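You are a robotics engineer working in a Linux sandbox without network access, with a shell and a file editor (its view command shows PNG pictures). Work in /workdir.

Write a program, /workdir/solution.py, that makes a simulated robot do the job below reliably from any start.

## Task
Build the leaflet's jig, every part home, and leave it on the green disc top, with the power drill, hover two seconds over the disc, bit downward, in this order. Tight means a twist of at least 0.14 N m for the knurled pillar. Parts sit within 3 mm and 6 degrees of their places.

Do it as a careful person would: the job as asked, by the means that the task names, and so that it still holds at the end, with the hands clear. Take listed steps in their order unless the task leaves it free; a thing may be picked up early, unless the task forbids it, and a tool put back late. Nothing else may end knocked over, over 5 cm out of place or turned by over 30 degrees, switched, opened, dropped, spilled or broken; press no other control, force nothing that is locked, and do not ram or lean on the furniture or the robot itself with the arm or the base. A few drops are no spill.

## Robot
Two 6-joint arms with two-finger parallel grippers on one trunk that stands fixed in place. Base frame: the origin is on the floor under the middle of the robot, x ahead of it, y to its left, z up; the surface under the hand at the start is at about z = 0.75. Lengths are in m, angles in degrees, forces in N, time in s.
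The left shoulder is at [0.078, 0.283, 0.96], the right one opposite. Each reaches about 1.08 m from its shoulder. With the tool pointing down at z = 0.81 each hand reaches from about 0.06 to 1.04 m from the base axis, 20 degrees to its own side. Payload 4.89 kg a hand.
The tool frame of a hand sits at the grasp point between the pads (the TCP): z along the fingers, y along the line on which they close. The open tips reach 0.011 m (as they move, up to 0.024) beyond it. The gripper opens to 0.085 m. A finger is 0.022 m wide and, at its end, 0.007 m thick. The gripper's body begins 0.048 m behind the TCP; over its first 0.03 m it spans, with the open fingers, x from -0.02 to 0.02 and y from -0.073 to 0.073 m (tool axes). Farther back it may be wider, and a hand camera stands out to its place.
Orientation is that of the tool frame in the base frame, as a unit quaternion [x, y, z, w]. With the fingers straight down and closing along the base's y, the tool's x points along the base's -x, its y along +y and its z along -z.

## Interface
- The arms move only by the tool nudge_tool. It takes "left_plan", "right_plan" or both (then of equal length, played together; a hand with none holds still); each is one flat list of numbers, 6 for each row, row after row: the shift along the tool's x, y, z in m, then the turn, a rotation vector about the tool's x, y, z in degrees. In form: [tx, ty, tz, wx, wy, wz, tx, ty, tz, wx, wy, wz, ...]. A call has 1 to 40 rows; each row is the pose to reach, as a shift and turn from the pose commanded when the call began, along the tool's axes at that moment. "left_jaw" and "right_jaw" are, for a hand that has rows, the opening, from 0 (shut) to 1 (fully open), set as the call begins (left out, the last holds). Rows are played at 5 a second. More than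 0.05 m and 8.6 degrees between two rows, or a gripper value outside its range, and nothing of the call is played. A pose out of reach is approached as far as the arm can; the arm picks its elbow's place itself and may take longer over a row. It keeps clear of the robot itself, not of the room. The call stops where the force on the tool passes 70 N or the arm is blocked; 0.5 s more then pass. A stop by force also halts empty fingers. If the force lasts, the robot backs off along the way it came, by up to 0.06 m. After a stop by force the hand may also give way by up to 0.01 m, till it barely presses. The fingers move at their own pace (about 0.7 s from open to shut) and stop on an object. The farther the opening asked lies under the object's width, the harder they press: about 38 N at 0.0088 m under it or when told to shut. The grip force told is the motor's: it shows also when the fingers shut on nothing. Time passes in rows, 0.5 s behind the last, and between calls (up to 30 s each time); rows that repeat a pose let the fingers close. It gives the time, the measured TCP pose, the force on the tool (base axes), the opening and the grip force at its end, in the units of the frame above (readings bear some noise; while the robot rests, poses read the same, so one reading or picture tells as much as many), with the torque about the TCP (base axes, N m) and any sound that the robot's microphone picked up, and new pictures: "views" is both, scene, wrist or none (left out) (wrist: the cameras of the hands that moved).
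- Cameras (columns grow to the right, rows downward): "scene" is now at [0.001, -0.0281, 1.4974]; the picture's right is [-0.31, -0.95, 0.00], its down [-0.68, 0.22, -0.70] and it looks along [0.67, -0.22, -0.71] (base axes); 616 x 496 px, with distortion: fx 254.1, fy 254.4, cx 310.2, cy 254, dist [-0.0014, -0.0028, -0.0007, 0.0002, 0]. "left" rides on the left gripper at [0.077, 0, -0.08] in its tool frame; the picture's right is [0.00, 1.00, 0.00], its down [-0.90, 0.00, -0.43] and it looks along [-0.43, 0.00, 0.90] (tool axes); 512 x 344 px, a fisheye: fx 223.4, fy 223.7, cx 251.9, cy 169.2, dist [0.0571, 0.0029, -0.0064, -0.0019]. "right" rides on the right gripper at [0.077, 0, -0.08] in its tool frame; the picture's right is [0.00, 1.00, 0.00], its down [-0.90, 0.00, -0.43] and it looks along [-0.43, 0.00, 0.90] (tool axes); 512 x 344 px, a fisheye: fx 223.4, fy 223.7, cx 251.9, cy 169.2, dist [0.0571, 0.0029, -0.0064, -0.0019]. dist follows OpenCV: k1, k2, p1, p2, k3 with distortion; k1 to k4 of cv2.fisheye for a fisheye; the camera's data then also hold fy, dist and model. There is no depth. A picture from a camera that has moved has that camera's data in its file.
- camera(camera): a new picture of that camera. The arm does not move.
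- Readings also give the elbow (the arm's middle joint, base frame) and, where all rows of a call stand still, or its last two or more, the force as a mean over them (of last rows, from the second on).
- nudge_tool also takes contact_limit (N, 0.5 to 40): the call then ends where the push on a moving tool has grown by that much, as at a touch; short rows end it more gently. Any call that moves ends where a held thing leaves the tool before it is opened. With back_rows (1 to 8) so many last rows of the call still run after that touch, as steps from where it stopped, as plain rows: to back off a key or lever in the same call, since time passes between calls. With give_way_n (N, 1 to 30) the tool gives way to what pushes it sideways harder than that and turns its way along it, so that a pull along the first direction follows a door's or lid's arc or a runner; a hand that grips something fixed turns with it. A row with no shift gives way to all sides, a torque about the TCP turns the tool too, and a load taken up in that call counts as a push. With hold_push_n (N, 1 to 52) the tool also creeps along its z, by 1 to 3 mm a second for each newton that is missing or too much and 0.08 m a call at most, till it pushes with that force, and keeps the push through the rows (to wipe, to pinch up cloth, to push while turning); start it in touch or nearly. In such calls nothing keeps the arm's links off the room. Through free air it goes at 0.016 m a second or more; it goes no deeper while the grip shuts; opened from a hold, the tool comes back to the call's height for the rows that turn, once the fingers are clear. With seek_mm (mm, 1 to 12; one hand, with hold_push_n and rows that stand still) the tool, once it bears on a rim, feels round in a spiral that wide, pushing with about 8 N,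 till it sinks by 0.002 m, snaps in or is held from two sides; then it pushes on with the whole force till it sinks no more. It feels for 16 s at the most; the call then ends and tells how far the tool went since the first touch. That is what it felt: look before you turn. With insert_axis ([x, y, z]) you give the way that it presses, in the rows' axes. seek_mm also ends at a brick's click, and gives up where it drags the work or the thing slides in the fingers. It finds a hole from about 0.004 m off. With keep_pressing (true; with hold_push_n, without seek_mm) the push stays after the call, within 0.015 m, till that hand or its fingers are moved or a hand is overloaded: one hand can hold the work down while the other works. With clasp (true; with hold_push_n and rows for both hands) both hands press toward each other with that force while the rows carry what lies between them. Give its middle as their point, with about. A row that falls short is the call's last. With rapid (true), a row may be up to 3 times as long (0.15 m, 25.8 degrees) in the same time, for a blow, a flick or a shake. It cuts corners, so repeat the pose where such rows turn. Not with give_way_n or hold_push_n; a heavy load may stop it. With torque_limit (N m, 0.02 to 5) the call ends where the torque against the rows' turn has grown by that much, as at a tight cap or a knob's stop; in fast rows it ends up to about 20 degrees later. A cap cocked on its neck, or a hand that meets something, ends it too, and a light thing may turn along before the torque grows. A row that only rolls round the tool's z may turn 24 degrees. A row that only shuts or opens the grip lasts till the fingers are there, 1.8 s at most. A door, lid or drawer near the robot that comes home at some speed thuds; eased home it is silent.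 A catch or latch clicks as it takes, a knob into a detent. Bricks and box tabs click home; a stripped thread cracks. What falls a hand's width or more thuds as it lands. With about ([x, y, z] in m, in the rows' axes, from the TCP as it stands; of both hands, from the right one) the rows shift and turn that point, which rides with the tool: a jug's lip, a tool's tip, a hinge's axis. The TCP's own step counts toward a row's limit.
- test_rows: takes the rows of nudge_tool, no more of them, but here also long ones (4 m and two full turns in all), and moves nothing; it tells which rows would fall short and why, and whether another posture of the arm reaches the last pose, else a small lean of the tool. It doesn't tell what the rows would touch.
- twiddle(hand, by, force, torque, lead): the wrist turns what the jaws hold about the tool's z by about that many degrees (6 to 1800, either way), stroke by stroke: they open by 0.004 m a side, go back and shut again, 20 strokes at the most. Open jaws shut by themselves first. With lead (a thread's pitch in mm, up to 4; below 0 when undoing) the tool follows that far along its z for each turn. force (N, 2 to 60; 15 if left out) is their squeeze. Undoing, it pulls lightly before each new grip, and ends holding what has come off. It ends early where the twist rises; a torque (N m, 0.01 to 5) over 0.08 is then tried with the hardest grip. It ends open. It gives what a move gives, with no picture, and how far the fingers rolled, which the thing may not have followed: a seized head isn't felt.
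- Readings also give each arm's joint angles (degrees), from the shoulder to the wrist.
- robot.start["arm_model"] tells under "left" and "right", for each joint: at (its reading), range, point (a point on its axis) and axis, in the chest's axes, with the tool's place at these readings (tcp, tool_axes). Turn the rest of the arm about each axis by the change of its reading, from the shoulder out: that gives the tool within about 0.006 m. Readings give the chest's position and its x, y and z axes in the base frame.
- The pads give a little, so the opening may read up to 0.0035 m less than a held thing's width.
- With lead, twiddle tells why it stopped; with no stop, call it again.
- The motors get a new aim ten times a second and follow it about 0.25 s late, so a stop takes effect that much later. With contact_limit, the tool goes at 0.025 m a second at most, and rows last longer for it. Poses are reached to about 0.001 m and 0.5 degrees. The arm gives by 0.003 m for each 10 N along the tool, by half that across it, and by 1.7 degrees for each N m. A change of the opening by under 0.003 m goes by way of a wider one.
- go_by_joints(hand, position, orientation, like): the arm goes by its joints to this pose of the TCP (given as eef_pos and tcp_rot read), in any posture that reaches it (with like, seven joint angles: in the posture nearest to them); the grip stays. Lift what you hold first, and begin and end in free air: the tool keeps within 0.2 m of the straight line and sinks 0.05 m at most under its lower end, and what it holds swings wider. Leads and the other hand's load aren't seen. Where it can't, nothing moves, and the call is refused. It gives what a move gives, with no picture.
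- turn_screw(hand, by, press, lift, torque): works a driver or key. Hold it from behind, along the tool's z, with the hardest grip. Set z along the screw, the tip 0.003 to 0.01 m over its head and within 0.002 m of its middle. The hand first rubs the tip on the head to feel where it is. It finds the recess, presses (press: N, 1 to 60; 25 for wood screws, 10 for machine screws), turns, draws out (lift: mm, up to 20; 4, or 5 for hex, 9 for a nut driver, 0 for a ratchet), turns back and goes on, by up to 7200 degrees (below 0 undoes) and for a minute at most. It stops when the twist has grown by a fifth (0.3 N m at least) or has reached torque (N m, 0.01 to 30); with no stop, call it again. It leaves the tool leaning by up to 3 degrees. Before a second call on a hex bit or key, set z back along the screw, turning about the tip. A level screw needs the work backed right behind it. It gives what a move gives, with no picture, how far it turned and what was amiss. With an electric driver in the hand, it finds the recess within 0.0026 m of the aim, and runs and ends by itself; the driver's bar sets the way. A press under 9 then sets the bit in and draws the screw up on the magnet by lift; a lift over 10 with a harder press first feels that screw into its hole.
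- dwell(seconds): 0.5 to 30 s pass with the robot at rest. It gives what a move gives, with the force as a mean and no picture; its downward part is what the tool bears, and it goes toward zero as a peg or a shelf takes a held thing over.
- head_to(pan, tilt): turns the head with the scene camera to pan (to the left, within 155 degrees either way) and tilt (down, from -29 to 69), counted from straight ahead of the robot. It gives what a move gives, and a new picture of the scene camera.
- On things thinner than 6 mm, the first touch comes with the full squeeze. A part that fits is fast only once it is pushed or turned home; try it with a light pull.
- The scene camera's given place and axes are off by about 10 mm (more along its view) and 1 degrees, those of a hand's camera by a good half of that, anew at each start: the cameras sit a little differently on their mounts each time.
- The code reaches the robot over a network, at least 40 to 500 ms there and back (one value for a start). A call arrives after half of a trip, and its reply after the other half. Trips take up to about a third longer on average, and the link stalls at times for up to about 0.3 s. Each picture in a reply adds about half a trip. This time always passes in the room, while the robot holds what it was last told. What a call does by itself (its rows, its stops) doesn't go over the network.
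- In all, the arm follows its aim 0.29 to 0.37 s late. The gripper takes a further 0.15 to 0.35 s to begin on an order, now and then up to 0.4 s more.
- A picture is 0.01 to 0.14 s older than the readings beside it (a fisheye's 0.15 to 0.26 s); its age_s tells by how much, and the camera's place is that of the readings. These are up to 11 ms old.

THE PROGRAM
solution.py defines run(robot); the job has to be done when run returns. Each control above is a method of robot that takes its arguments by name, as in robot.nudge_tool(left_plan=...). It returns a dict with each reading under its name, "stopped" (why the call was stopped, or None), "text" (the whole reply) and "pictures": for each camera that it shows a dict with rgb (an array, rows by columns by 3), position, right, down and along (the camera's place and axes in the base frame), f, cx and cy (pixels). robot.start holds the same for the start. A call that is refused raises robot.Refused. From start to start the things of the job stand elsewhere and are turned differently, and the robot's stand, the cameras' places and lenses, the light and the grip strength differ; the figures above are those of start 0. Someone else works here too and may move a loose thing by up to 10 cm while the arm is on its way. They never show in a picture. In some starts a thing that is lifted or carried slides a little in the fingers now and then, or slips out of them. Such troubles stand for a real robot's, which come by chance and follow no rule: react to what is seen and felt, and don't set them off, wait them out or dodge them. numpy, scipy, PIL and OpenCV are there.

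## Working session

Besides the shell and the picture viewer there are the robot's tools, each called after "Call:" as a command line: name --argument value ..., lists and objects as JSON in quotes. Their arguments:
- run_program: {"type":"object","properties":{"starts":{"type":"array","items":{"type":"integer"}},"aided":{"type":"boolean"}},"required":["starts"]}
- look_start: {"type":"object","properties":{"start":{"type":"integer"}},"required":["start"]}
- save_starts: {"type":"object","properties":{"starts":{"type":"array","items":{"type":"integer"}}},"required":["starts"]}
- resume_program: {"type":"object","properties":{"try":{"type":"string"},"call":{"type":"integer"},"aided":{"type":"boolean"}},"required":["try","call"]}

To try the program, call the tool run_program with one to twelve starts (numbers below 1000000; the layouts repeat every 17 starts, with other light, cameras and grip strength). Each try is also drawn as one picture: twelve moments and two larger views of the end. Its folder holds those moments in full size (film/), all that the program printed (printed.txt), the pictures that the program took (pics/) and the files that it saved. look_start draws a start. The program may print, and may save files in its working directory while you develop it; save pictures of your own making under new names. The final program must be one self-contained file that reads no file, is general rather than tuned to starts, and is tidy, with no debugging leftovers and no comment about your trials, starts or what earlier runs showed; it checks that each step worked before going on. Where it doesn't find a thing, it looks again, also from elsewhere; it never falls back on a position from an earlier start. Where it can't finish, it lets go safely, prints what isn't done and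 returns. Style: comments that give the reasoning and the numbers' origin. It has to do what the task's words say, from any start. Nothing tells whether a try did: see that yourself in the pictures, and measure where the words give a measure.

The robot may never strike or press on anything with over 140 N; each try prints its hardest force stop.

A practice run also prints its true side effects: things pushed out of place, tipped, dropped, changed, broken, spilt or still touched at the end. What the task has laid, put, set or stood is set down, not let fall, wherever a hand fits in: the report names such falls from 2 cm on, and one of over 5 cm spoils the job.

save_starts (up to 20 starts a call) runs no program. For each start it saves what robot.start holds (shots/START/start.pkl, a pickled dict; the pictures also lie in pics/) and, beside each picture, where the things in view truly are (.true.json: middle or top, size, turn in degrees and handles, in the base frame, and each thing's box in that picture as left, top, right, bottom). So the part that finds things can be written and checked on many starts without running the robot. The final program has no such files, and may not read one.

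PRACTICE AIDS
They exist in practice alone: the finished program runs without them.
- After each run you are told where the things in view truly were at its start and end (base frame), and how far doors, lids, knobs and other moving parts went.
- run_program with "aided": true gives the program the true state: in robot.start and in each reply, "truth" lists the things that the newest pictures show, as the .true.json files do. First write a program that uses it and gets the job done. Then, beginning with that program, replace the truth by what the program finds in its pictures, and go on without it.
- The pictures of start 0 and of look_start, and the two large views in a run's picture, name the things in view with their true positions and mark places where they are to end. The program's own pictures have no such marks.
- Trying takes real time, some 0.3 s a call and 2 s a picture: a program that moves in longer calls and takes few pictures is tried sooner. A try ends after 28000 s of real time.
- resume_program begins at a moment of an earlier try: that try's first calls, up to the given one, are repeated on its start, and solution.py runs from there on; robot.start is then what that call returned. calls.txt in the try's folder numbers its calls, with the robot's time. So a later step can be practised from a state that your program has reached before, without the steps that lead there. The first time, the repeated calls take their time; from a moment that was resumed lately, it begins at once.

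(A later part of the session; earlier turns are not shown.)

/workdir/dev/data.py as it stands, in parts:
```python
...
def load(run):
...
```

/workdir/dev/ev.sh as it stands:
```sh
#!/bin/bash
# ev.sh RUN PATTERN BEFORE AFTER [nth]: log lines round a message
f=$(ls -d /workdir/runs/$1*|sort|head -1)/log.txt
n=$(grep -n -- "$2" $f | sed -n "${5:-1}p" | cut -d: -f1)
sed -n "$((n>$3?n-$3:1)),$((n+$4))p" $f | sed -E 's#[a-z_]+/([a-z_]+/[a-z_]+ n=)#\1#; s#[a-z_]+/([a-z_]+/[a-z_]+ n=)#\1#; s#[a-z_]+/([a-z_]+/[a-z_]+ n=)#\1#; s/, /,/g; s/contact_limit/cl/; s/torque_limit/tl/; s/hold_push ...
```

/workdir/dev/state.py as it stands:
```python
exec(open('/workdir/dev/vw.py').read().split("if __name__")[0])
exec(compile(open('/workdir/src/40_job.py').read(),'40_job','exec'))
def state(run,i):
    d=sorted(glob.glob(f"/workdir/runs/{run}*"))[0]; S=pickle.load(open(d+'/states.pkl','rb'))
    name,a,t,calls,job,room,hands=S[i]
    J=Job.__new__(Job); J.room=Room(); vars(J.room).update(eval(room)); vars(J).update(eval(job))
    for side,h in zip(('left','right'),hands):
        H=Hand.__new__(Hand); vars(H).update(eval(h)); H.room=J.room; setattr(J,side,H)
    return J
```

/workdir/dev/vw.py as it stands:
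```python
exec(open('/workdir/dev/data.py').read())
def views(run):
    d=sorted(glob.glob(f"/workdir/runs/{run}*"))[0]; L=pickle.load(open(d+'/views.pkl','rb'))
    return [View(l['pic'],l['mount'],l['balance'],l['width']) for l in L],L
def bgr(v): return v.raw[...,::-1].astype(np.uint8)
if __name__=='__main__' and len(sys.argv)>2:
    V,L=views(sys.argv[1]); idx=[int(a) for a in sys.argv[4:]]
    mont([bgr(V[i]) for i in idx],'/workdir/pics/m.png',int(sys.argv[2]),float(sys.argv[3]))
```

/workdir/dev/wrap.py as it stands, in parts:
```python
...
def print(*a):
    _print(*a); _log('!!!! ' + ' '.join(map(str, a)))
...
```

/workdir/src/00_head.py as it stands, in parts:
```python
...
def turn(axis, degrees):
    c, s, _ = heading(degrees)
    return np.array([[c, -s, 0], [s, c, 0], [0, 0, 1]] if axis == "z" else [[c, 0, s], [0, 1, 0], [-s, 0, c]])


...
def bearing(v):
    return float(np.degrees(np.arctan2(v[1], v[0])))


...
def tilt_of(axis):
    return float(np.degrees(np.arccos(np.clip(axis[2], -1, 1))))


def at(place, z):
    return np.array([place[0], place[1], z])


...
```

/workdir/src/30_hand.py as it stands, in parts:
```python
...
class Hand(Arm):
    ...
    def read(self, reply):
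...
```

View /workdir/runs/020_start31/film.png

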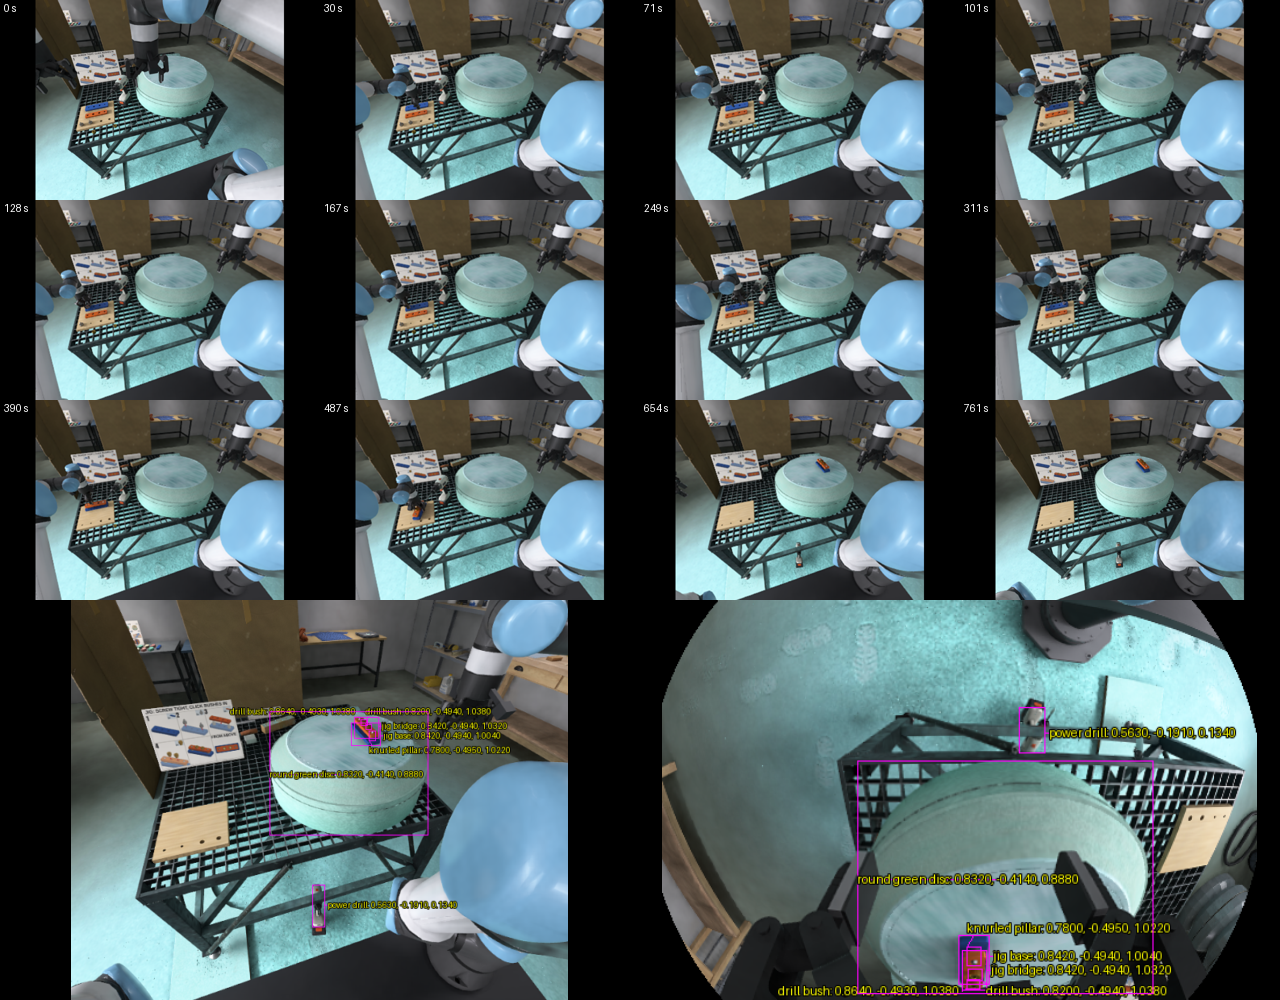

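```bash
cd /workdir; cat > dev/q3.py <<'E'
exec(open('/workdir/dev/state.py').read())
import re,json,os
# local coordinates of the drill's named pieces, from standing truth
loc={}
for f in sorted(glob.glob('/workdir/shots/*/pics/*.true.json')):
    T={t['name']:t for t in json.load(open(f))['things']}
    if 'power drill' not in T: continue
    d=T['power drill']
    for n,t in T.items():
        if n.startswith('drill ') and 'bush' not in n or n=='power drill' or 'battery' in n:
            c=t.get('centre') or t.get('top')
            loc.setdefault(n,[]).append((np.array(c)-at(d['centre'],0.75))@turn('z',d['yaw']))
loc={n:np.mean(v,0) for n,v in loc.items()}
if __name__=='__main__':
  for n,v in loc.items(): print(n,v)
  for d in sorted(glob.glob('/workdir/runs/0*')):
    if not os.path.exists(d+'/log.txt'): continue
    L=open(d+'/log.txt').read().split('\n')
    P={}
    for l in L:
        m=re.match(r'\s+HOVER (.*) \[(.*)\] yaw',l)
        if m: P[m[1]]=np.array(eval(m[2]))
    if not P: continue
    names=[n for n in P if n in loc]
    a=np.array([loc[n] for n in names]); b=np.array([P[n] for n in names])
    R,_=Rotation.align_vectors(b-b.mean(0),a-a.mean(0)); R=R.as_matrix(); t=b.mean(0)-R@a.mean(0)
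    i=[k for k,l in enumerate(L) if 'HOVER' in l][0]
    tcp=np.array(eval(re.search(r'p=(\[.*?\])',L[i-1])[1]))
    print(os.path.basename(d),'bit',R[:,0],'off vertical',round(180-tilt_of(R[:,0]),1),'up axis z',round(np.degrees(np.arcsin(R[2,2])),1),'side axis z',round(np.degrees(np.arcsin(R[2,1])),1),'up yaw',round(bearing(R[:,2]),1),'tcp in drill',(tcp-t)@R, re.search(r'w=\S+ g=\S+',L[i-1])[0])
E
OMP_NUM_THREADS=1 python3 dev/q3.py; W=200 dev/ev.sh 020_start25 '==== hover' 0 90 | grep  'grasp\|put_back\|set_down\|feel\|let_go\|hover_drill/go\|take_drill/rest\|TRUE power'
```

```text
power drill [0.    0.    0.138]
drill chuck [ 0.125  -0.0006  0.198 ]
019_start24 bit [-0.6223 -0.4165 -0.6628] off vertical 48.5 up axis z -34.8 side axis z -28.9 up yaw -18.2 tcp in drill [-0.0218  0.0292  0.1382] w=0.0458 g=22.0
020_start25 bit [-0.5731  0.3635 -0.7345] off vertical 42.7 up axis z -25.3 side axis z 31.8 up yaw 26.8 tcp in drill [-0.0212 -0.0313  0.1335] w=0.0458 g=31.9
020_start31 bit [-0.1131  0.1484 -0.9824] off vertical 10.8 up axis z 9.8 side axis z 4.5 up yaw 102.3 tcp in drill [-0.0031 -0.0077  0.1135] w=0.044 g=20.2
658.9 l feel/go n=14 {'cl': 6} p=[0.9881,-0.0039,0.9517] yaw=-211.8 lean=35.0 F=[0.4,0.5,0.2] T=[-0.05,0.0,0.03] w=0.0852 g=0.0 
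660.9 l grasp/rest n=3 0.046 p=[0.9873,-0.0055,0.9507] yaw=-211.8 lean=35.0 F=[-2.4,-0.7,0.2] T=[0.06,-0.09,0.02] w=0.0587 g=35.9 
665.5 l take_drill/rest n=3  p=[0.9879,-0.0044,0.9892] yaw=-211.7 lean=35.3 F=[-0.2,-0.2,-16.9] T=[0.12,0.21,0.02] w=0.0587 g=36.0 
672.8 l set_down/go n=2  p=[0.6841,0.235,0.9883] yaw=-232.9 lean=35.2 F=[0.5,0.7,-17.4] T=[0.22,0.17,0.0] w=0.0587 g=36.0 
675.6 l feel/go n=12 {'cl': 16} p=[0.6848,0.2338,0.9708] yaw=-232.9 lean=35.6 F=[0.6,-0.5,-12.3] T=[-0.02,0.05,0.06] w=0.0587 g=35.9 ["row 10: touch
678.9 l let_go/rest n=3 0.085 p=[0.6844,0.233,0.97] yaw=-232.9 lean=35.6 F=[-0.2,0.4,-1.4] T=[0.03,-0.02,-0.02] w=0.0851 g=0.0 
TRUE power drill [0.709,0.204,0.908] yaw 129.0 tilt 180
703.9 r feel/go n=15 {'cl': 6} p=[0.7128,0.1998,0.8685] yaw=38.8 lean=67.7 F=[-1.1,0.7,-0.4] T=[0.04,-0.03,0.0] w=0.0859 g=0.0 
705.9 r grasp/rest n=3 0.036 p=[0.7128,0.1997,0.8684] yaw=38.9 lean=67.7 F=[0.1,-0.3,-0.3] T=[-0.11,-0.3,0.3] w=0.0481 g=36.1 
709.7 r take_drill/rest n=3  p=[0.7134,0.2006,0.8976] yaw=38.8 lean=67.7 F=[0.1,0.1,-17.2] T=[-0.37,-0.31,0.0] w=0.047 g=35.6 
717.8 r hover_drill/go n=32  p=[0.8573,-0.4673,1.3286] yaw=31.9 lean=84.3 F=[-0.3,-0.6,-17.8] T=[-0.38,-0.19,0.02] w=0.046 g=32.7 
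719.4 r hover_drill/go n=4  p=[0.8809,-0.5499,1.3512] yaw=-263.3 lean=89.6 F=[-0.5,0.4,-17.7] T=[-0.33,-0.14,-0.02] w=0.0458 g=32.3 
721.6 r hover_drill/go n=7  p=[0.8811,-0.551,1.2714] yaw=88.6 lean=89.7 F=[-0.7,-0.2,-16.9] T=[-0.33,-0.13,-0.03] w=0.0458 g=31.9 
731.4 r put_back/go n=18  p=[0.7902,-0.2495,1.2675] yaw=32.5 lean=72.9 F=[-0.4,-0.4,-17.3] T=[-0.49,-0.28,0.0] w=0.0458 g=32.9 
735.8 r put_back/go n=18  p=[0.6841,0.1715,1.0701] yaw=38.8 lean=67.9 F=[-1.4,0.6,-16.2] T=[-0.36,-0.26,0.01] w=0.0458 g=32.6 
737.9 r put_back/go n=6  p=[0.7086,0.1957,0.9257] yaw=38.8 lean=67.9 F=[0.5,-0.6,-17.7] T=[-0.36,-0.31,0.01] w=0.0458 g=33.0 
739.1 r set_down/go n=2  p=[0.7121,0.2005,0.9255] yaw=38.8 lean=67.9 F=[-0.2,-0.7,-16.5] T=[-0.37,-0.29,-0.04] w=0.0458 g=32.6 
744.3 r feel/go n=25 {'cl': 16} p=[0.7121,0.2008,0.8743] yaw=38.9 lean=68.1 F=[0.5,0.6,-11.2] T=[-0.38,-0.39,0.03] w=0.0458 g=32.5 ["row 22: touch
747.7 r let_go/rest n=3 0.086 p=[0.7121,0.2008,0.8743] yaw=39.1 lean=68.0 F=[-0.1,0.1,-1.9] T=[0.02,0.01,-0.01] w=0.0844 g=0.1 
749.8 r hover_drill/go n=6  p=[0.6548,0.1544,0.9033] yaw=39.1 lean=68.0 F=[-0.6,-0.3,0.2] T=[0.04,-0.03,0.01] w=0.0852 g=0.1 
TRUE power drill [0.707,0.206,0.908] yaw 128.0 tilt 180/workdir/dev/q3.py:26: UserWarning: Optimal rotation is not uniquely or poorly defined for the given sets of vectors.
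  R,_=Rotation.align_vectors(b-b.mean(0),a-a.mean(0)); R=R.as_matrix(); t=b.mean(0)-R@a.mean(0)
```

```bash
cd /workdir; W=200 dev/ev.sh 020_start38 '==== hover' 0 50 | grep -v 'spot_drill None'; W=200 dev/ev.sh 020_start38 '==== jig_to' 0 30 | grep -v '^view'
```

```text
==== hover_drill () t=598.2
601.5 r travel/go n=11  p=[0.4187,-0.5196,1.1998] yaw=0.2 lean=0.0 F=[0.2,0.2,1.2] T=[0.01,0.04,0.02] w=0.0703 g=0.1 
605.4 l travel/go n=14  p=[0.7584,0.1073,1.0122] yaw=-0.2 lean=0.2 F=[-0.5,0.1,0.6] T=[0.06,0.02,-0.03] w=0.0 g=31.3 
view 59
spot_board [0.7396,0.11,0.77] 0.0 
610.1 l travel/go n=14  p=[0.4206,0.5206,1.1963] yaw=-0.2 lean=0.2 F=[1.0,0.2,0.2] T=[-0.04,-0.01,0.02] w=0.0 g=32.1 
615.0 r travel/go n=16  p=[0.8559,-0.0647,1.0726] yaw=6.5 lean=20.1 F=[0.0,0.6,-0.6] T=[0.0,-0.01,-0.02] w=0.0703 g=0.1 
view 60
617.3 r travel/go n=7  p=[0.8469,0.0389,1.0378] yaw=-37.5 lean=35.2 F=[-0.5,0.1,-0.2] T=[-0.01,0.0,-0.03] w=0.0703 g=0.0 
view 61
spot_drill [0.9679,-0.0544,0.75] 163.1 
619.3 r travel/go n=4 0.085 p=[0.9157,-0.0402,1.0271] yaw=-16.8 lean=25.2 F=[0.0,0.1,0.3] T=[0.01,0.01,-0.02] w=0.0852 g=0.1 
view 62
shows_mark True 
621.6 r take_drill/go n=3  p=[0.9224,-0.0398,0.9899] yaw=-16.8 lean=25.2 F=[-0.3,0.6,-0.1] T=[-0.04,-0.02,-0.01] w=0.0852 g=0.0 
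625.3 r feel/go n=15 {'cl': 6} p=[0.9299,-0.0422,0.9512] yaw=-16.8 lean=25.2 F=[0.9,0.0,-0.7] T=[0.0,0.02,0.02] w=0.0852 g=0.0 
627.2 r grasp/rest n=3 0.046 p=[0.9299,-0.041,0.9518] yaw=-16.8 lean=25.3 F=[1.4,2.0,1.2] T=[-0.03,0.01,0.03] w=0.0586 g=44.0 
630.4 r take_drill/go n=8  p=[0.929,-0.0428,0.9893] yaw=-17.0 lean=25.0 F=[-0.2,-0.3,-17.1] T=[0.07,0.24,0.02] w=0.0586 g=43.8 
631.7 r take_drill/rest n=3  p=[0.929,-0.0428,0.9893] yaw=-17.0 lean=25.0 F=[0.1,0.0,-17.1] T=[0.05,0.24,-0.03] w=0.0586 g=43.9 
637.1 r carry_drill/go n=19  p=[0.6774,0.18,0.9887] yaw=-40.1 lean=24.9 F=[-0.2,-0.4,-16.9] T=[0.15,0.18,-0.02] w=0.0586 g=43.8 
638.2 r set_down/go n=2  p=[0.6773,0.1792,0.9877] yaw=-40.1 lean=24.9 F=[0.2,0.1,-16.5] T=[0.12,0.2,0.01] w=0.0586 g=43.8 
640.8 r feel/go n=11 {'cl': 16} p=[0.6776,0.179,0.9716] yaw=-40.0 lean=25.2 F=[-0.5,0.3,-13.6] T=[0.13,-0.06,0.03] w=0.0586 g=43.7 ["row 10: touch
642.7 r let_go/rest n=3 0.085 p=[0.6773,0.178,0.9717] yaw=-40.0 lean=25.2 F=[-0.1,0.4,-2.4] T=[-0.01,0.0,0.02] w=0.0847 g=0.1 
644.4 r carry_drill/go n=5  p=[0.6667,0.1858,1.0488] yaw=-40.4 lean=25.2 F=[0.9,0.4,0.5] T=[-0.01,0.0,0.02] w=0.0847 g=0.1 
648.8 r travel/go n=18  p=[0.4163,-0.5174,1.2003] yaw=-0.5 lean=0.2 F=[0.6,-0.1,-0.8] T=[-0.01,-0.01,0.01] w=0.0847 g=0.1 
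651.6 l travel/go n=10  p=[0.601,0.188,1.0904] yaw=-18.3 lean=20.0 F=[0.1,-0.8,-1.0] T=[0.02,-0.03,-0.04] w=0.0 g=32.1 
view 63
TRUE power drill [0.708,0.154,0.908] yaw 141.0 tilt 180
TRUE drill battery [0.694,0.166,0.796] yaw 141.0 tilt 180
653.9 l travel/go n=7  p=[0.6561,0.2539,1.0902] yaw=-62.5 lean=20.1 F=[-0.6,-0.4,0.5] T=[0.01,-0.01,0.0] w=0.0 g=31.6 
view 64
655.9 l travel/go n=5  p=[0.7081,0.2875,1.1136] yaw=-90.7 lean=20.3 F=[0.1,-0.2,-0.2] T=[0.01,-0.02,-0.04] w=0.0 g=32.2 
view 65
660.9 l travel/go n=20  p=[0.5813,0.1492,1.1147] yaw=0.0 lean=18.8 F=[-0.4,-0.7,0.3] T=[0.02,0.03,-0.01] w=0.0 g=31.7 
662.0 l travel/go n=2  p=[0.5746,0.1423,1.1143] yaw=4.5 lean=19.9 F=[-0.2,-0.8,-0.2] T=[0.02,0.0,-0.01] w=0.0 g=31.2 
view 66
664.4 l travel/go n=7  p=[0.5435,0.2952,1.1997] yaw=-40.3 lean=20.1 F=[0.2,0.7,0.8] T=[-0.03,0.01,-0.02] w=0.0 g=32.0 
view 67
==== jig_to_disc () t=560.1
564.2 l travel/go n=16  p=[0.4218,0.5205,1.194] yaw=-0.1 lean=0.2 F=[0.6,0.3,0.5] T=[0.0,-0.03,0.01] w=0.0 g=32.2 
569.1 r travel/go n=20  p=[0.7594,0.189,0.906] yaw=74.6 lean=14.8 F=[0.1,-0.5,-0.3] T=[-0.01,-0.04,0.0] w=0.0853 g=0.1 
TRUE drill bush [0.808,0.129,0.81] yaw -127.0 tilt 0
TRUE drill bush [0.82,0.171,0.81] yaw -106.0 tilt 0
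match_plate [0.8156,0.1483,0.811] -106.2 [0.57,0.29,0.25,0.57]
571.9 r travel/go n=4 0.07 p=[0.8098,0.1333,0.8404] yaw=74.2 lean=19.9 F=[0.3,-0.1,0.2] T=[-0.02,0.03,0.03] w=0.0703 g=0.0 
match_plate [0.8154,0.1484,0.811] -106.3 [0.21,0.13,0.06]
573.3 r take_plate/go n=2  p=[0.8113,0.1391,0.8218] yaw=74.2 lean=19.9 F=[0.6,-0.4,-0.4] T=[0.01,0.03,-0.01] w=0.0703 g=0.0 
576.2 r feel/go n=11 {'cl': 6} p=[0.8133,0.1499,0.7941] yaw=74.2 lean=19.9 F=[0.9,0.6,-0.4] T=[0.02,-0.04,0.01] w=0.0703 g=0.1 
577.9 r grasp/rest n=3 0.044 p=[0.8136,0.1496,0.7946] yaw=73.6 lean=19.8 F=[1.2,-0.4,0.4] T=[-0.16,-0.1,0.02] w=0.0542 g=41.1 
579.2 r move_base/go n=3  p=[0.8122,0.1496,0.8192] yaw=73.6 lean=19.8 F=[0.1,-0.8,-7.6] T=[-0.02,-0.01,0.01] w=0.0542 g=41.1 
587.1 r travel/go n=26  p=[0.6967,-0.5955,1.0425] yaw=-9.0 lean=19.8 F=[-0.8,-0.2,-8.4] T=[0.02,0.01,-0.01] w=0.0542 g=40.5 
588.6 r travel/go n=4  p=[0.811,-0.6256,1.0411] yaw=-9.0 lean=19.6 F=[0.5,-0.1,-7.6] T=[0.05,-0.01,0.01] w=0.0542 g=40.5 
589.7 r set_down/go n=2  p=[0.8119,-0.6259,1.041] yaw=-9.0 lean=19.6 F=[-0.9,0.0,-8.1] T=[0.01,-0.03,-0.01] w=0.0542 g=41.2 
592.2 r feel/go n=12 {'cl': 6} p=[0.8133,-0.6257,1.0224] yaw=-9.0 lean=19.8 F=[-2.7,0.4,-2.4] T=[0.15,0.02,-0.09] w=0.0542 g=40.8 ["row 10: touch
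594.1 r let_go/rest n=3 0.07 p=[0.8133,-0.6257,1.0224] yaw=-9.0 lean=19.8 F=[-0.5,0.1,-0.9] T=[0.01,0.01,-0.01] w=0.0703 g=0.1 
595.6 r move_base/go n=4  p=[0.796,-0.6237,1.0685] yaw=-9.0 lean=19.8 F=[0.4,0.0,0.5] T=[0.01,0.03,0.01] w=0.0703 g=0.0 
598.2 r travel/go n=9  p=[0.8428,-0.5911,1.125] yaw=45.1 lean=0.3 F=[-0.1,-0.2,-0.7] T=[0.0,-0.02,0.01] w=0.0703 g=0.1 
TRUE jig base [0.814,-0.626,1.004] yaw 172.0 tilt 0
TRUE jig bridge [0.813,-0.625,1.032] yaw 172.0 tilt 0
TRUE knurled pillar [0.752,-0.617,1.022] yaw -144.0 tilt 0
TRUE drill bush [0.792,-0.622,1.038] yaw 150.0 tilt 0
TRUE knurled pillar [0.875,-0.635,1.022] yaw 56.0 tilt 0
TRUE drill bush [0.835,-0.629,1.038] yaw 171.0 tilt 0
match_plate [0.8144,-0.6275,1.038] -188.8 [0.65,0.3,0.31,0.65]
==== hover_drill () t=598.2
601.5 r travel/go n=11  p=[0.4187,-0.5196,1.1998] yaw=0.2 lean=0.0 F=[0.2,0.2,1.2] T=[0.01,0.04,0.02] w=0.0703 g=0.1 
```

```bash
cd /workdir && wc -l src/*.py && cat src/00_head.py src/10_view.py
```

```text
  133 src/00_head.py
  219 src/10_view.py
  216 src/20_find.py
  330 src/30_hand.py
   87 src/35_drill.py
  127 src/36_jig.py
  605 src/40_job.py
 1717 total
"""Builds the leaflet's drill jig, leaves it on the green disc and hovers the drill over the disc.

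The leaflet reads "screw tight, click bushes in": (1) the blue base, (2) two knurled pillars into its
outer holes, (3) the orange bridge over their pins, (4) two brass bushes into the bridge.

The left hand builds the jig on the board, the right hand serves the disc, which lies beyond the left
arm's reach. The jig and the drill pass from one hand to the other by being set down between them.
All places come from the pictures of this run. Sizes of the things and of the gripper were measured in
calibrated hand-camera pictures. Lengths are in m, angles in degrees, forces in N.
"""
import itertools
from collections import namedtuple

import cv2
import numpy as np
from scipy import ndimage
from scipy.spatial.transform import Rotation

UP = np.array([0.0, 0.0, 1.0])
DOWN = np.array([[-1.0, 0, 0], [0, 1, 0], [0, 0, -1]])  # fingers down, camera on the robot's side

# Heights: the table is at 0.75 by the robot's description; every set-down still feels for its support.
TABLE_Z = 0.75
BOARD_Z = TABLE_Z + 0.02
BOARD_SIZE = (0.24, 0.26)
DISC_Z = TABLE_Z + 0.247
DISC_TOP_RADIUS, DISC_RADIUS = 0.262, 0.336

# holes: (place along the plate, radius). channel: the colour channel in which the plate is bright.
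Plate = namedtuple("Plate", "name length width thick holes channel")
BASE = Plate("base", 0.176, 0.054, 0.014, ((-0.062, 0.0042), (-0.022, 0.0069), (0.022, 0.0069), (0.062, 0.0042)), 2)
BRIDGE = Plate("bridge", 0.160, 0.040, 0.012, ((-0.062, 0.0064), (-0.022, 0.0081), (0.022, 0.0081), (0.062, 0.0064)), 0)

# Turned parts as stacked cylinders from the foot up: (bottom, top, radius). The second one is gripped, and the
# part's middle is that one's. tilts: from upright, at which it can lie on two of its rims or lean on something.
Turned = namedtuple("Turned", "name steps middle tilts")
PILLAR = Turned("pillar", ((0.0, 0.011, 0.004), (0.011, 0.026, 0.0125), (0.026, 0.042, 0.0056)), 0.0185, (0, 52, 90, 116))
BUSH = Turned("bush", ((0.0, 0.012, 0.0076), (0.012, 0.024, 0.012)), 0.018, (0, 40, 71, 90, 120, 150, 180))
THREAD_DEPTH = 0.006  # a pillar drops this far into the base before its thread bears
BRIDGE_UP = 0.027  # from the base's top to the bridge's in the finished jig: knurl and bridge

# The drill in its own axes: x along the bit from the handle's middle, z up from its foot.
DRILL_MARKS = ((0.017, 0.0, 0.2317), (0.078, 0.0, 0.0357))  # orange: speed switch, battery release
DRILL_TRIGGER = np.array([0.034, 0.0, 0.152])  # orange too
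DRILL_TIP = np.array([0.22, 0.0, 0.198])
DRILL_HEAD = np.array([0.026, 0.0, 0.198])  # on the bit's axis, over the centre of mass
DRILL_HANDLE = np.array([-0.004, 0.0, 0.1])  # a finger here stays 0.01 under the trigger
HEAD_WIDTH, HANDLE_DEPTH = 0.06, 0.05

# Shapes to keep clear of, as rounded boxes in the thing's own axes: (middle, half sizes, rounding).
DRILL_SHAPE = (((0.018, 0, 0.026), (0.049, 0.028, 0.016), 0.01), ((0, 0, 0.11), (0.012, 0, 0.06), 0.02),
               ((0, 0, 0.198), (0.06, 0, 0), 0.034), ((0.1, 0, 0.198), (0.03, 0, 0), 0.026),
               ((0.18, 0, 0.198), (0.04, 0, 0), 0.005))
BOARD_SHAPE = (((0, 0, -0.01), (BOARD_SIZE[0] / 2, BOARD_SIZE[1] / 2, 0.01), 0),)
PART_SHAPE = {PILLAR: (((0, 0, 0.003), (0, 0, 0.006), 0.015),), BUSH: (((0, 0, -0.003), (0, 0, 0), 0.015),)}  # about the middle
PLATE_SHAPE = {p: (((0, 0, -p.thick / 2), (p.length / 2, p.width / 2, p.thick / 2), 0),) for p in (BASE, BRIDGE)}

# The gripper. Shut on these parts its tips reach 0.024 beyond the TCP.
OPENING = 0.085
TIPS = 0.024
CAMERA_AT = np.array([0.077, 0.0, -0.08])
CAMERA_ALONG = np.array([-0.43, 0.0, 0.903])

# Of a thing that stands: a plate's place is the middle of its top face, any other thing's lies at its foot.
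Pose = namedtuple("Pose", "place yaw")
Lie = namedtuple("Lie", "middle axis")  # of a turned part; the axis points from its foot to its top


class Trouble(Exception):
    """A step did not work."""


def turn(axis, degrees):
    c, s, _ = heading(degrees)
    return np.array([[c, -s, 0], [s, c, 0], [0, 0, 1]] if axis == "z" else [[c, 0, s], [0, 1, 0], [-s, 0, c]])


def heading(degrees):
    return np.array([np.cos(np.radians(degrees)), np.sin(np.radians(degrees)), 0.0])


def bearing(v):
    return float(np.degrees(np.arctan2(v[1], v[0])))


def wrap(degrees, period=360.0):
    return (degrees + period / 2) % period - period / 2


def unit(v):
    return v / np.linalg.norm(v)


def tilt_of(axis):
    return float(np.degrees(np.arccos(np.clip(axis[2], -1, 1))))


def at(place, z):
    return np.array([place[0], place[1], z])


def apart(a, b):
    """Level distance."""
    return float(np.hypot(a[0] - b[0], a[1] - b[1]))


def tool(yaw=0.0, lean=0.0):
    """Tool axes: fingers down, leant by `lean` toward the heading `yaw`, the camera on the side behind."""
    return turn("z", yaw) @ turn("y", -lean) @ DOWN


def within(pose, point):
    """A point given in a thing's own axes."""
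    return pose.place + turn("z", pose.yaw) @ point


def covers(pose, size, points):
    """Whether points lie over or under a thing of this length and width."""
    return np.all(abs((points - pose.place) @ turn("z", pose.yaw))[..., :2] < np.divide(size, 2), -1)


def raised(goal, height):
    return goal[0] + UP * height, goal[1]


def backed(goal, distance):
    """The tool pose drawn back along the fingers."""
    return goal[0] - goal[1][:, 2] * distance, goal[1]


def finger_reach(width):
    """How far the tips reach beyond the TCP: they move on an arc."""
    return TIPS + 0.001 - 0.014 * (width / OPENING) ** 2
# ---------------------------------------------------------------- pictures

class View:
    """A picture with its camera.

    `mount` corrects the told camera pose (a shift and a turn in its own axes), `balance` its colour cast.
    """

    def __init__(self, picture, mount=np.zeros(6), balance=np.ones(3), width=OPENING):
        self.raw, self.balance, self.width = picture["rgb"].astype(np.float32), balance, width
        u, _, v = np.linalg.svd(np.array([picture["right"], picture["down"], picture["along"]], float).T)
        self.told = np.array(picture["position"], float), u @ v
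        self.focal = np.array([picture["f"], picture.get("fy", picture["f"])])
        self.middle = np.array([picture["cx"], picture["cy"]])
        self.fisheye = picture.get("model") == "fisheye"
        self.dist = picture["dist"]
        self._free = None
        self.correct(mount)

    def correct(self, mount):
        place, axes = self.told
        self.place = place + axes @ mount[:3]
        self.axes = axes @ Rotation.from_rotvec(mount[3:6]).as_matrix()
        return self

    def _bend(self, angle):
        k, a2 = self.dist, angle * angle
        return 1 + a2 * (k[0] + a2 * (k[1] + a2 * (k[2] + a2 * k[3])))

    def _pixels(self, local):
        off = np.hypot(local[..., 0], local[..., 1]) + 1e-12
        if self.fisheye:
            angle = np.minimum(np.arctan2(off, local[..., 2]), 1.6)
            scale = angle * self._bend(angle) / off
        else:  # the scene camera's distortion is about a pixel, and it serves only for the first rough look
            scale = 1 / np.maximum(local[..., 2], 1e-3)
        return local[..., :2] * scale[..., None] * self.focal + self.middle

    def project(self, points):
        return self._pixels((np.asarray(points) - self.place) @ self.axes)

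    def ray(self, pixel):
        xy = (np.asarray(pixel, float) - self.middle) / self.focal
        off = np.linalg.norm(xy) + 1e-12
        angle = np.arctan(off)
        if self.fisheye:
            for _ in range(8):
                angle = off / self._bend(angle)
        return self.axes @ np.append(xy / off * np.sin(angle), np.cos(angle))

    def free(self):
        """Mask of the pixels that show the room, not the own fingers or the lens's dark rim."""
        if self._free is None:
            mask = np.ones(self.raw.shape[:2], np.uint8)
            if self.fisheye:
                mask[:] = 0
                cv2.circle(mask, tuple(int(v) for v in self.middle), int(1.12 * self.focal[0]), 1, -1)
                tip, half = finger_reach(self.width) + 0.001, self.width / 2
                boxes = [((-0.02, 0.02), (-0.075, 0.075), (-0.09, -0.046))]
                for side in (-1, 1):
                    boxes.append(((-0.012, 0.012), (side * (half - 0.001), side * (half + 0.015)), (-0.03, tip)))
                    boxes.append(((-0.02, 0.02), (side * (half - 0.004), side * (half + 0.034)), (-0.06, tip - 0.036)))
                axes = np.array([[0, 1, 0], np.cross(CAMERA_ALONG, [0, 1, 0]), CAMERA_ALONG]).T
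                shift = (self.place - self.told[0]) @ self.told[1]
                for box in boxes:
                    corners = self._pixels((np.array(list(itertools.product(*box))) - CAMERA_AT) @ axes - shift)
                    cv2.fillConvexPoly(mask, cv2.convexHull(corners.astype(np.int32)), 0)
            self._free = mask
        return self._free

    def sample(self, points=None, pixels=None):
        """Colours at an array (rows, columns) of points or pixels, and whether each is in sight."""
        pixels = (self.project(points) if pixels is None else pixels).astype(np.float32)
        colour = cv2.remap(self.raw, pixels[..., 0], pixels[..., 1], cv2.INTER_LINEAR) * self.balance
        return colour, cv2.remap(self.free(), pixels[..., 0], pixels[..., 1], cv2.INTER_NEAREST) > 0


def level_grid(middle, half, z, step):
    """Points of a level rectangle: x down the rows, y along the columns."""
    xs, ys = (middle[i] + np.arange(-half[i], half[i] + step / 2, step) for i in (0, 1))
    x, y = np.meshgrid(xs, ys, indexing="ij")
    return np.stack([x, y, np.full_like(x, z)], -1)


def is_colour(name, rgb):
    """Ratios of the channels, so that brightness drops out; the limits leave room for a colour cast."""
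    r, g, b = (rgb[..., i].astype(np.float32) + 4 for i in range(3))
    if name == "base":
        return (b > 1.3 * g) & (b > 1.7 * r) & (b > 45)
    if name == "bridge":  # the drill's switches have this orange too
        return (r > 1.5 * g) & (r > 2.1 * b) & (r > 60)
    if name == "bush":
        return (g > 1.9 * b) & (r > 1.9 * b) & (r < 1.55 * g) & (r > 0.85 * g) & (g > 30)
    return (r > 1.1 * b) & (r < 1.5 * g) & (g > 1.08 * b) & (g < 1.9 * b) & (r > 60)  # the board's wood


def rectangles(views, colour, grid, speck=1):
    """Patches of a colour as rectangles in the grid's plane: (middle, yaw of the long side, length, width).

    What is thinner than `speck` steps of the grid is left out.
    """
    mask = np.any([is_colour(colour, rgb) & seen for rgb, seen in (v.sample(grid) for v in views)], 0).astype(np.uint8)
    mask = cv2.morphologyEx(mask, cv2.MORPH_OPEN, np.ones((speck, speck), np.uint8))
    step = grid[1, 0, 0] - grid[0, 0, 0]
    found = []
    for outline in cv2.findContours(mask, cv2.RETR_EXTERNAL, cv2.CHAIN_APPROX_SIMPLE)[0]:
        corners = cv2.boxPoints(cv2.minAreaRect(outline))[:, ::-1] * step + grid[0, 0, :2]
        short, long = sorted((corners[1] - corners[0], corners[2] - corners[1]), key=np.linalg.norm)
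        found.append((at(corners.mean(0), grid[0, 0, 2]), bearing(long),
                      np.linalg.norm(long) + step, np.linalg.norm(short) + step))
    return found


# ---------------------------------------------------------------- the two plates

def spot_plate(view, plate, top, near=(0.7, 0.1), half=(0.4, 0.55)):
    """The patch whose size fits the plate best, or None. Its side faces widen it by up to its thickness."""
    best, least = None, 1.0
    for middle, yaw, length, width in rectangles([view], plate.name, level_grid(near, half, top - plate.thick / 3, 0.002)):
        miss = max(abs(length - plate.length - 0.004) / 0.03, abs(width - plate.width - 0.006) / 0.022)
        if miss < least:
            best, least = Pose(at(middle, top), yaw), miss
    return best


def plate_outline(plate):
    """Points on the top face's edges and holes, their normals out of the material, and which lie on holes."""
    rows = []
    for side in (-1, 1):  # the last 0.01 of each side is rounded
        rows += [(u, side * plate.width / 2, 0, side, 0) for u in np.linspace(-1, 1, 31) * (plate.length / 2 - 0.01)]
        rows += [(side * plate.length / 2, v, side, 0, 0) for v in np.linspace(-1, 1, 13) * (plate.width / 2 - 0.009)]
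    for u, radius in plate.holes:
        rows += [(u + radius * c, radius * s, -c, -s, 1) for c, s, _ in map(heading, range(0, 360, 20))]
    rows = np.array(rows)
    flat = np.zeros((len(rows), 1))
    return np.hstack([rows[:, :2], flat]), np.hstack([rows[:, 2:4], flat]), rows[:, 4] > 0


def plate_edges(view, plate, pose, reach):
    """Seeks the outline up to `reach` pixels from where it should be.

    Returns the found points in the plate's frame, their pixels, their pixel normals, and which lie on holes.
    """
    local, normals, on_hole = plate_outline(plate)
    axes = turn("z", pose.yaw)
    normals = normals @ axes.T
    # Where a side face shows, the plate's colour ends at that face's lower edge.
    facing = ((view.place - pose.place - local @ axes.T) * normals).sum(1) > 0
    local[facing & ~on_hole, 2] = -plate.thick
    points = local @ axes.T + pose.place
    pixels = view.project(points)
    across = (view.project(points + 1e-4 * np.cross(UP, normals)) - pixels) @ np.array([[0, -1], [1, 0]])
    across *= np.sign(((view.project(points + 1e-4 * normals) - pixels) * across).sum(1))[:, None]
    across /= np.linalg.norm(across, axis=1, keepdims=True) + 1e-12
    steps = np.arange(-reach - 2, reach + 2.01, 0.25)
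    rgb, seen = view.sample(pixels=pixels[:, None] + across[:, None] * steps[:, None])
    # A hole is dark in the plate's bright channel. At the outline the plate's colour ends, whatever lies behind.
    own = rgb[..., plate.channel]
    signal = np.where(on_hole[:, None], -own, (rgb.sum(-1) - own) / 2 - 0.8 * own)
    slope = ndimage.gaussian_filter1d(signal, 2.5, axis=1, order=1) * 4
    rows = np.arange(len(local))
    peak = slope[:, 8:-8].argmax(1) + 8
    before, top, after = (slope[rows, peak + i] for i in (-1, 0, 1))
    offset = steps[peak] + 0.125 * (before - after) / np.minimum(before - 2 * top + after, -1e-6)
    good = (top > 4) & (abs(offset) < reach - 0.3) & seen.all(1) & is_colour(plate.name, rgb[rows, peak - 8])
    return local[good], (pixels + across * offset[:, None])[good], across[good], on_hole[good]


def fit_plates(views, poses, mount=None, known=False):
    """Fits the plates' poses ({plate: pose}) to their edges in all views, and with `mount` the camera's too.

    Heights stay as given, and with `known` the whole poses do. Returns the poses, the mount and the share of
    the outlines that was found within half a pixel.
    """
    plates, count = list(poses), 3 * len(poses)
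    start = np.concatenate([np.append(poses[p].place[:2], poses[p].yaw) for p in plates] + [[0.0]]
                           + ([] if mount is None else [mount]))
    # The unknown after the poses: blur and glare let the bright board grow into the plates by part of a pixel.
    doubt = np.array(([1e-5, 1e-5, 1e-3] if known else [0.02, 0.02, 20]) * len(plates) + [0.3]
                     + [0.003] * (len(start) - count - 1))
    x = start.copy()

    def pose_of(x, i):
        return Pose(at(x[3 * i:], poses[plates[i]].place[2]), x[3 * i + 2])

    def misses(x):
        if mount is not None:
            for view in views:
                view.correct(x[count + 1:])
        out = []
        for view, i, (local, pixels, across, on_hole) in edges:
            place, yaw = pose_of(x, i)
            out.append(((view.project(local @ turn("z", yaw).T + place) - pixels) * across).sum(1) + x[count] * ~on_hole)
        return np.concatenate(out)

    for reach in (6, 3, 2) if mount is None else (8, 5, 3, 2):
        edges = [(view, i, plate_edges(view, p, pose_of(x, i), reach)) for view in views for i, p in enumerate(plates)]
        for _ in range(4):  # Gauss-Newton; Cauchy weights drop the edges that belong to something else
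            now = misses(x)
            weight = 1 / np.hypot(1, now / max(0.3, reach / 5))
            jacobian = np.stack([(misses(x + d) - now) / 1e-6 for d in np.eye(len(x)) * 1e-6], 1)
            x = x - np.linalg.lstsq(np.vstack([jacobian * weight[:, None], np.diag(1 / doubt)]),
                                    np.append(now * weight, (x - start) / doubt), rcond=None)[0]
    share = (abs(misses(x)) < 0.5).sum() / (len(edges) * len(plate_outline(BASE)[0]))
    return {p: pose_of(x, i) for i, p in enumerate(plates)}, x[count + 1:], share


def match_plate(view, plate, guess, floor, least=0.25):
    """The plate's pose in a picture, where it was thought to be or elsewhere, or None. floor(place) is a height.

    Slid by the pitch of its holes a plate still fits in part, so those places are tried as well.
    """
    starts = [Pose(within(guess, (slide, 0, 0)), guess.yaw) for slide in (0, 0.042, -0.042)]
    for height in (TABLE_Z, BOARD_Z, DISC_Z):
        spot = spot_plate(view, plate, guess.place[2] - floor(guess.place) + height, guess.place, (0.25, 0.25))
        starts += [spot] if spot and floor(spot.place) == height else []
    poses, _, share = max((fit_plates([view], {plate: start}) for start in starts), key=lambda fit: fit[2])
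    place, yaw = poses[plate]
    return Pose(place, guess.yaw + wrap(yaw - guess.yaw, 180)) if share > least else None
```

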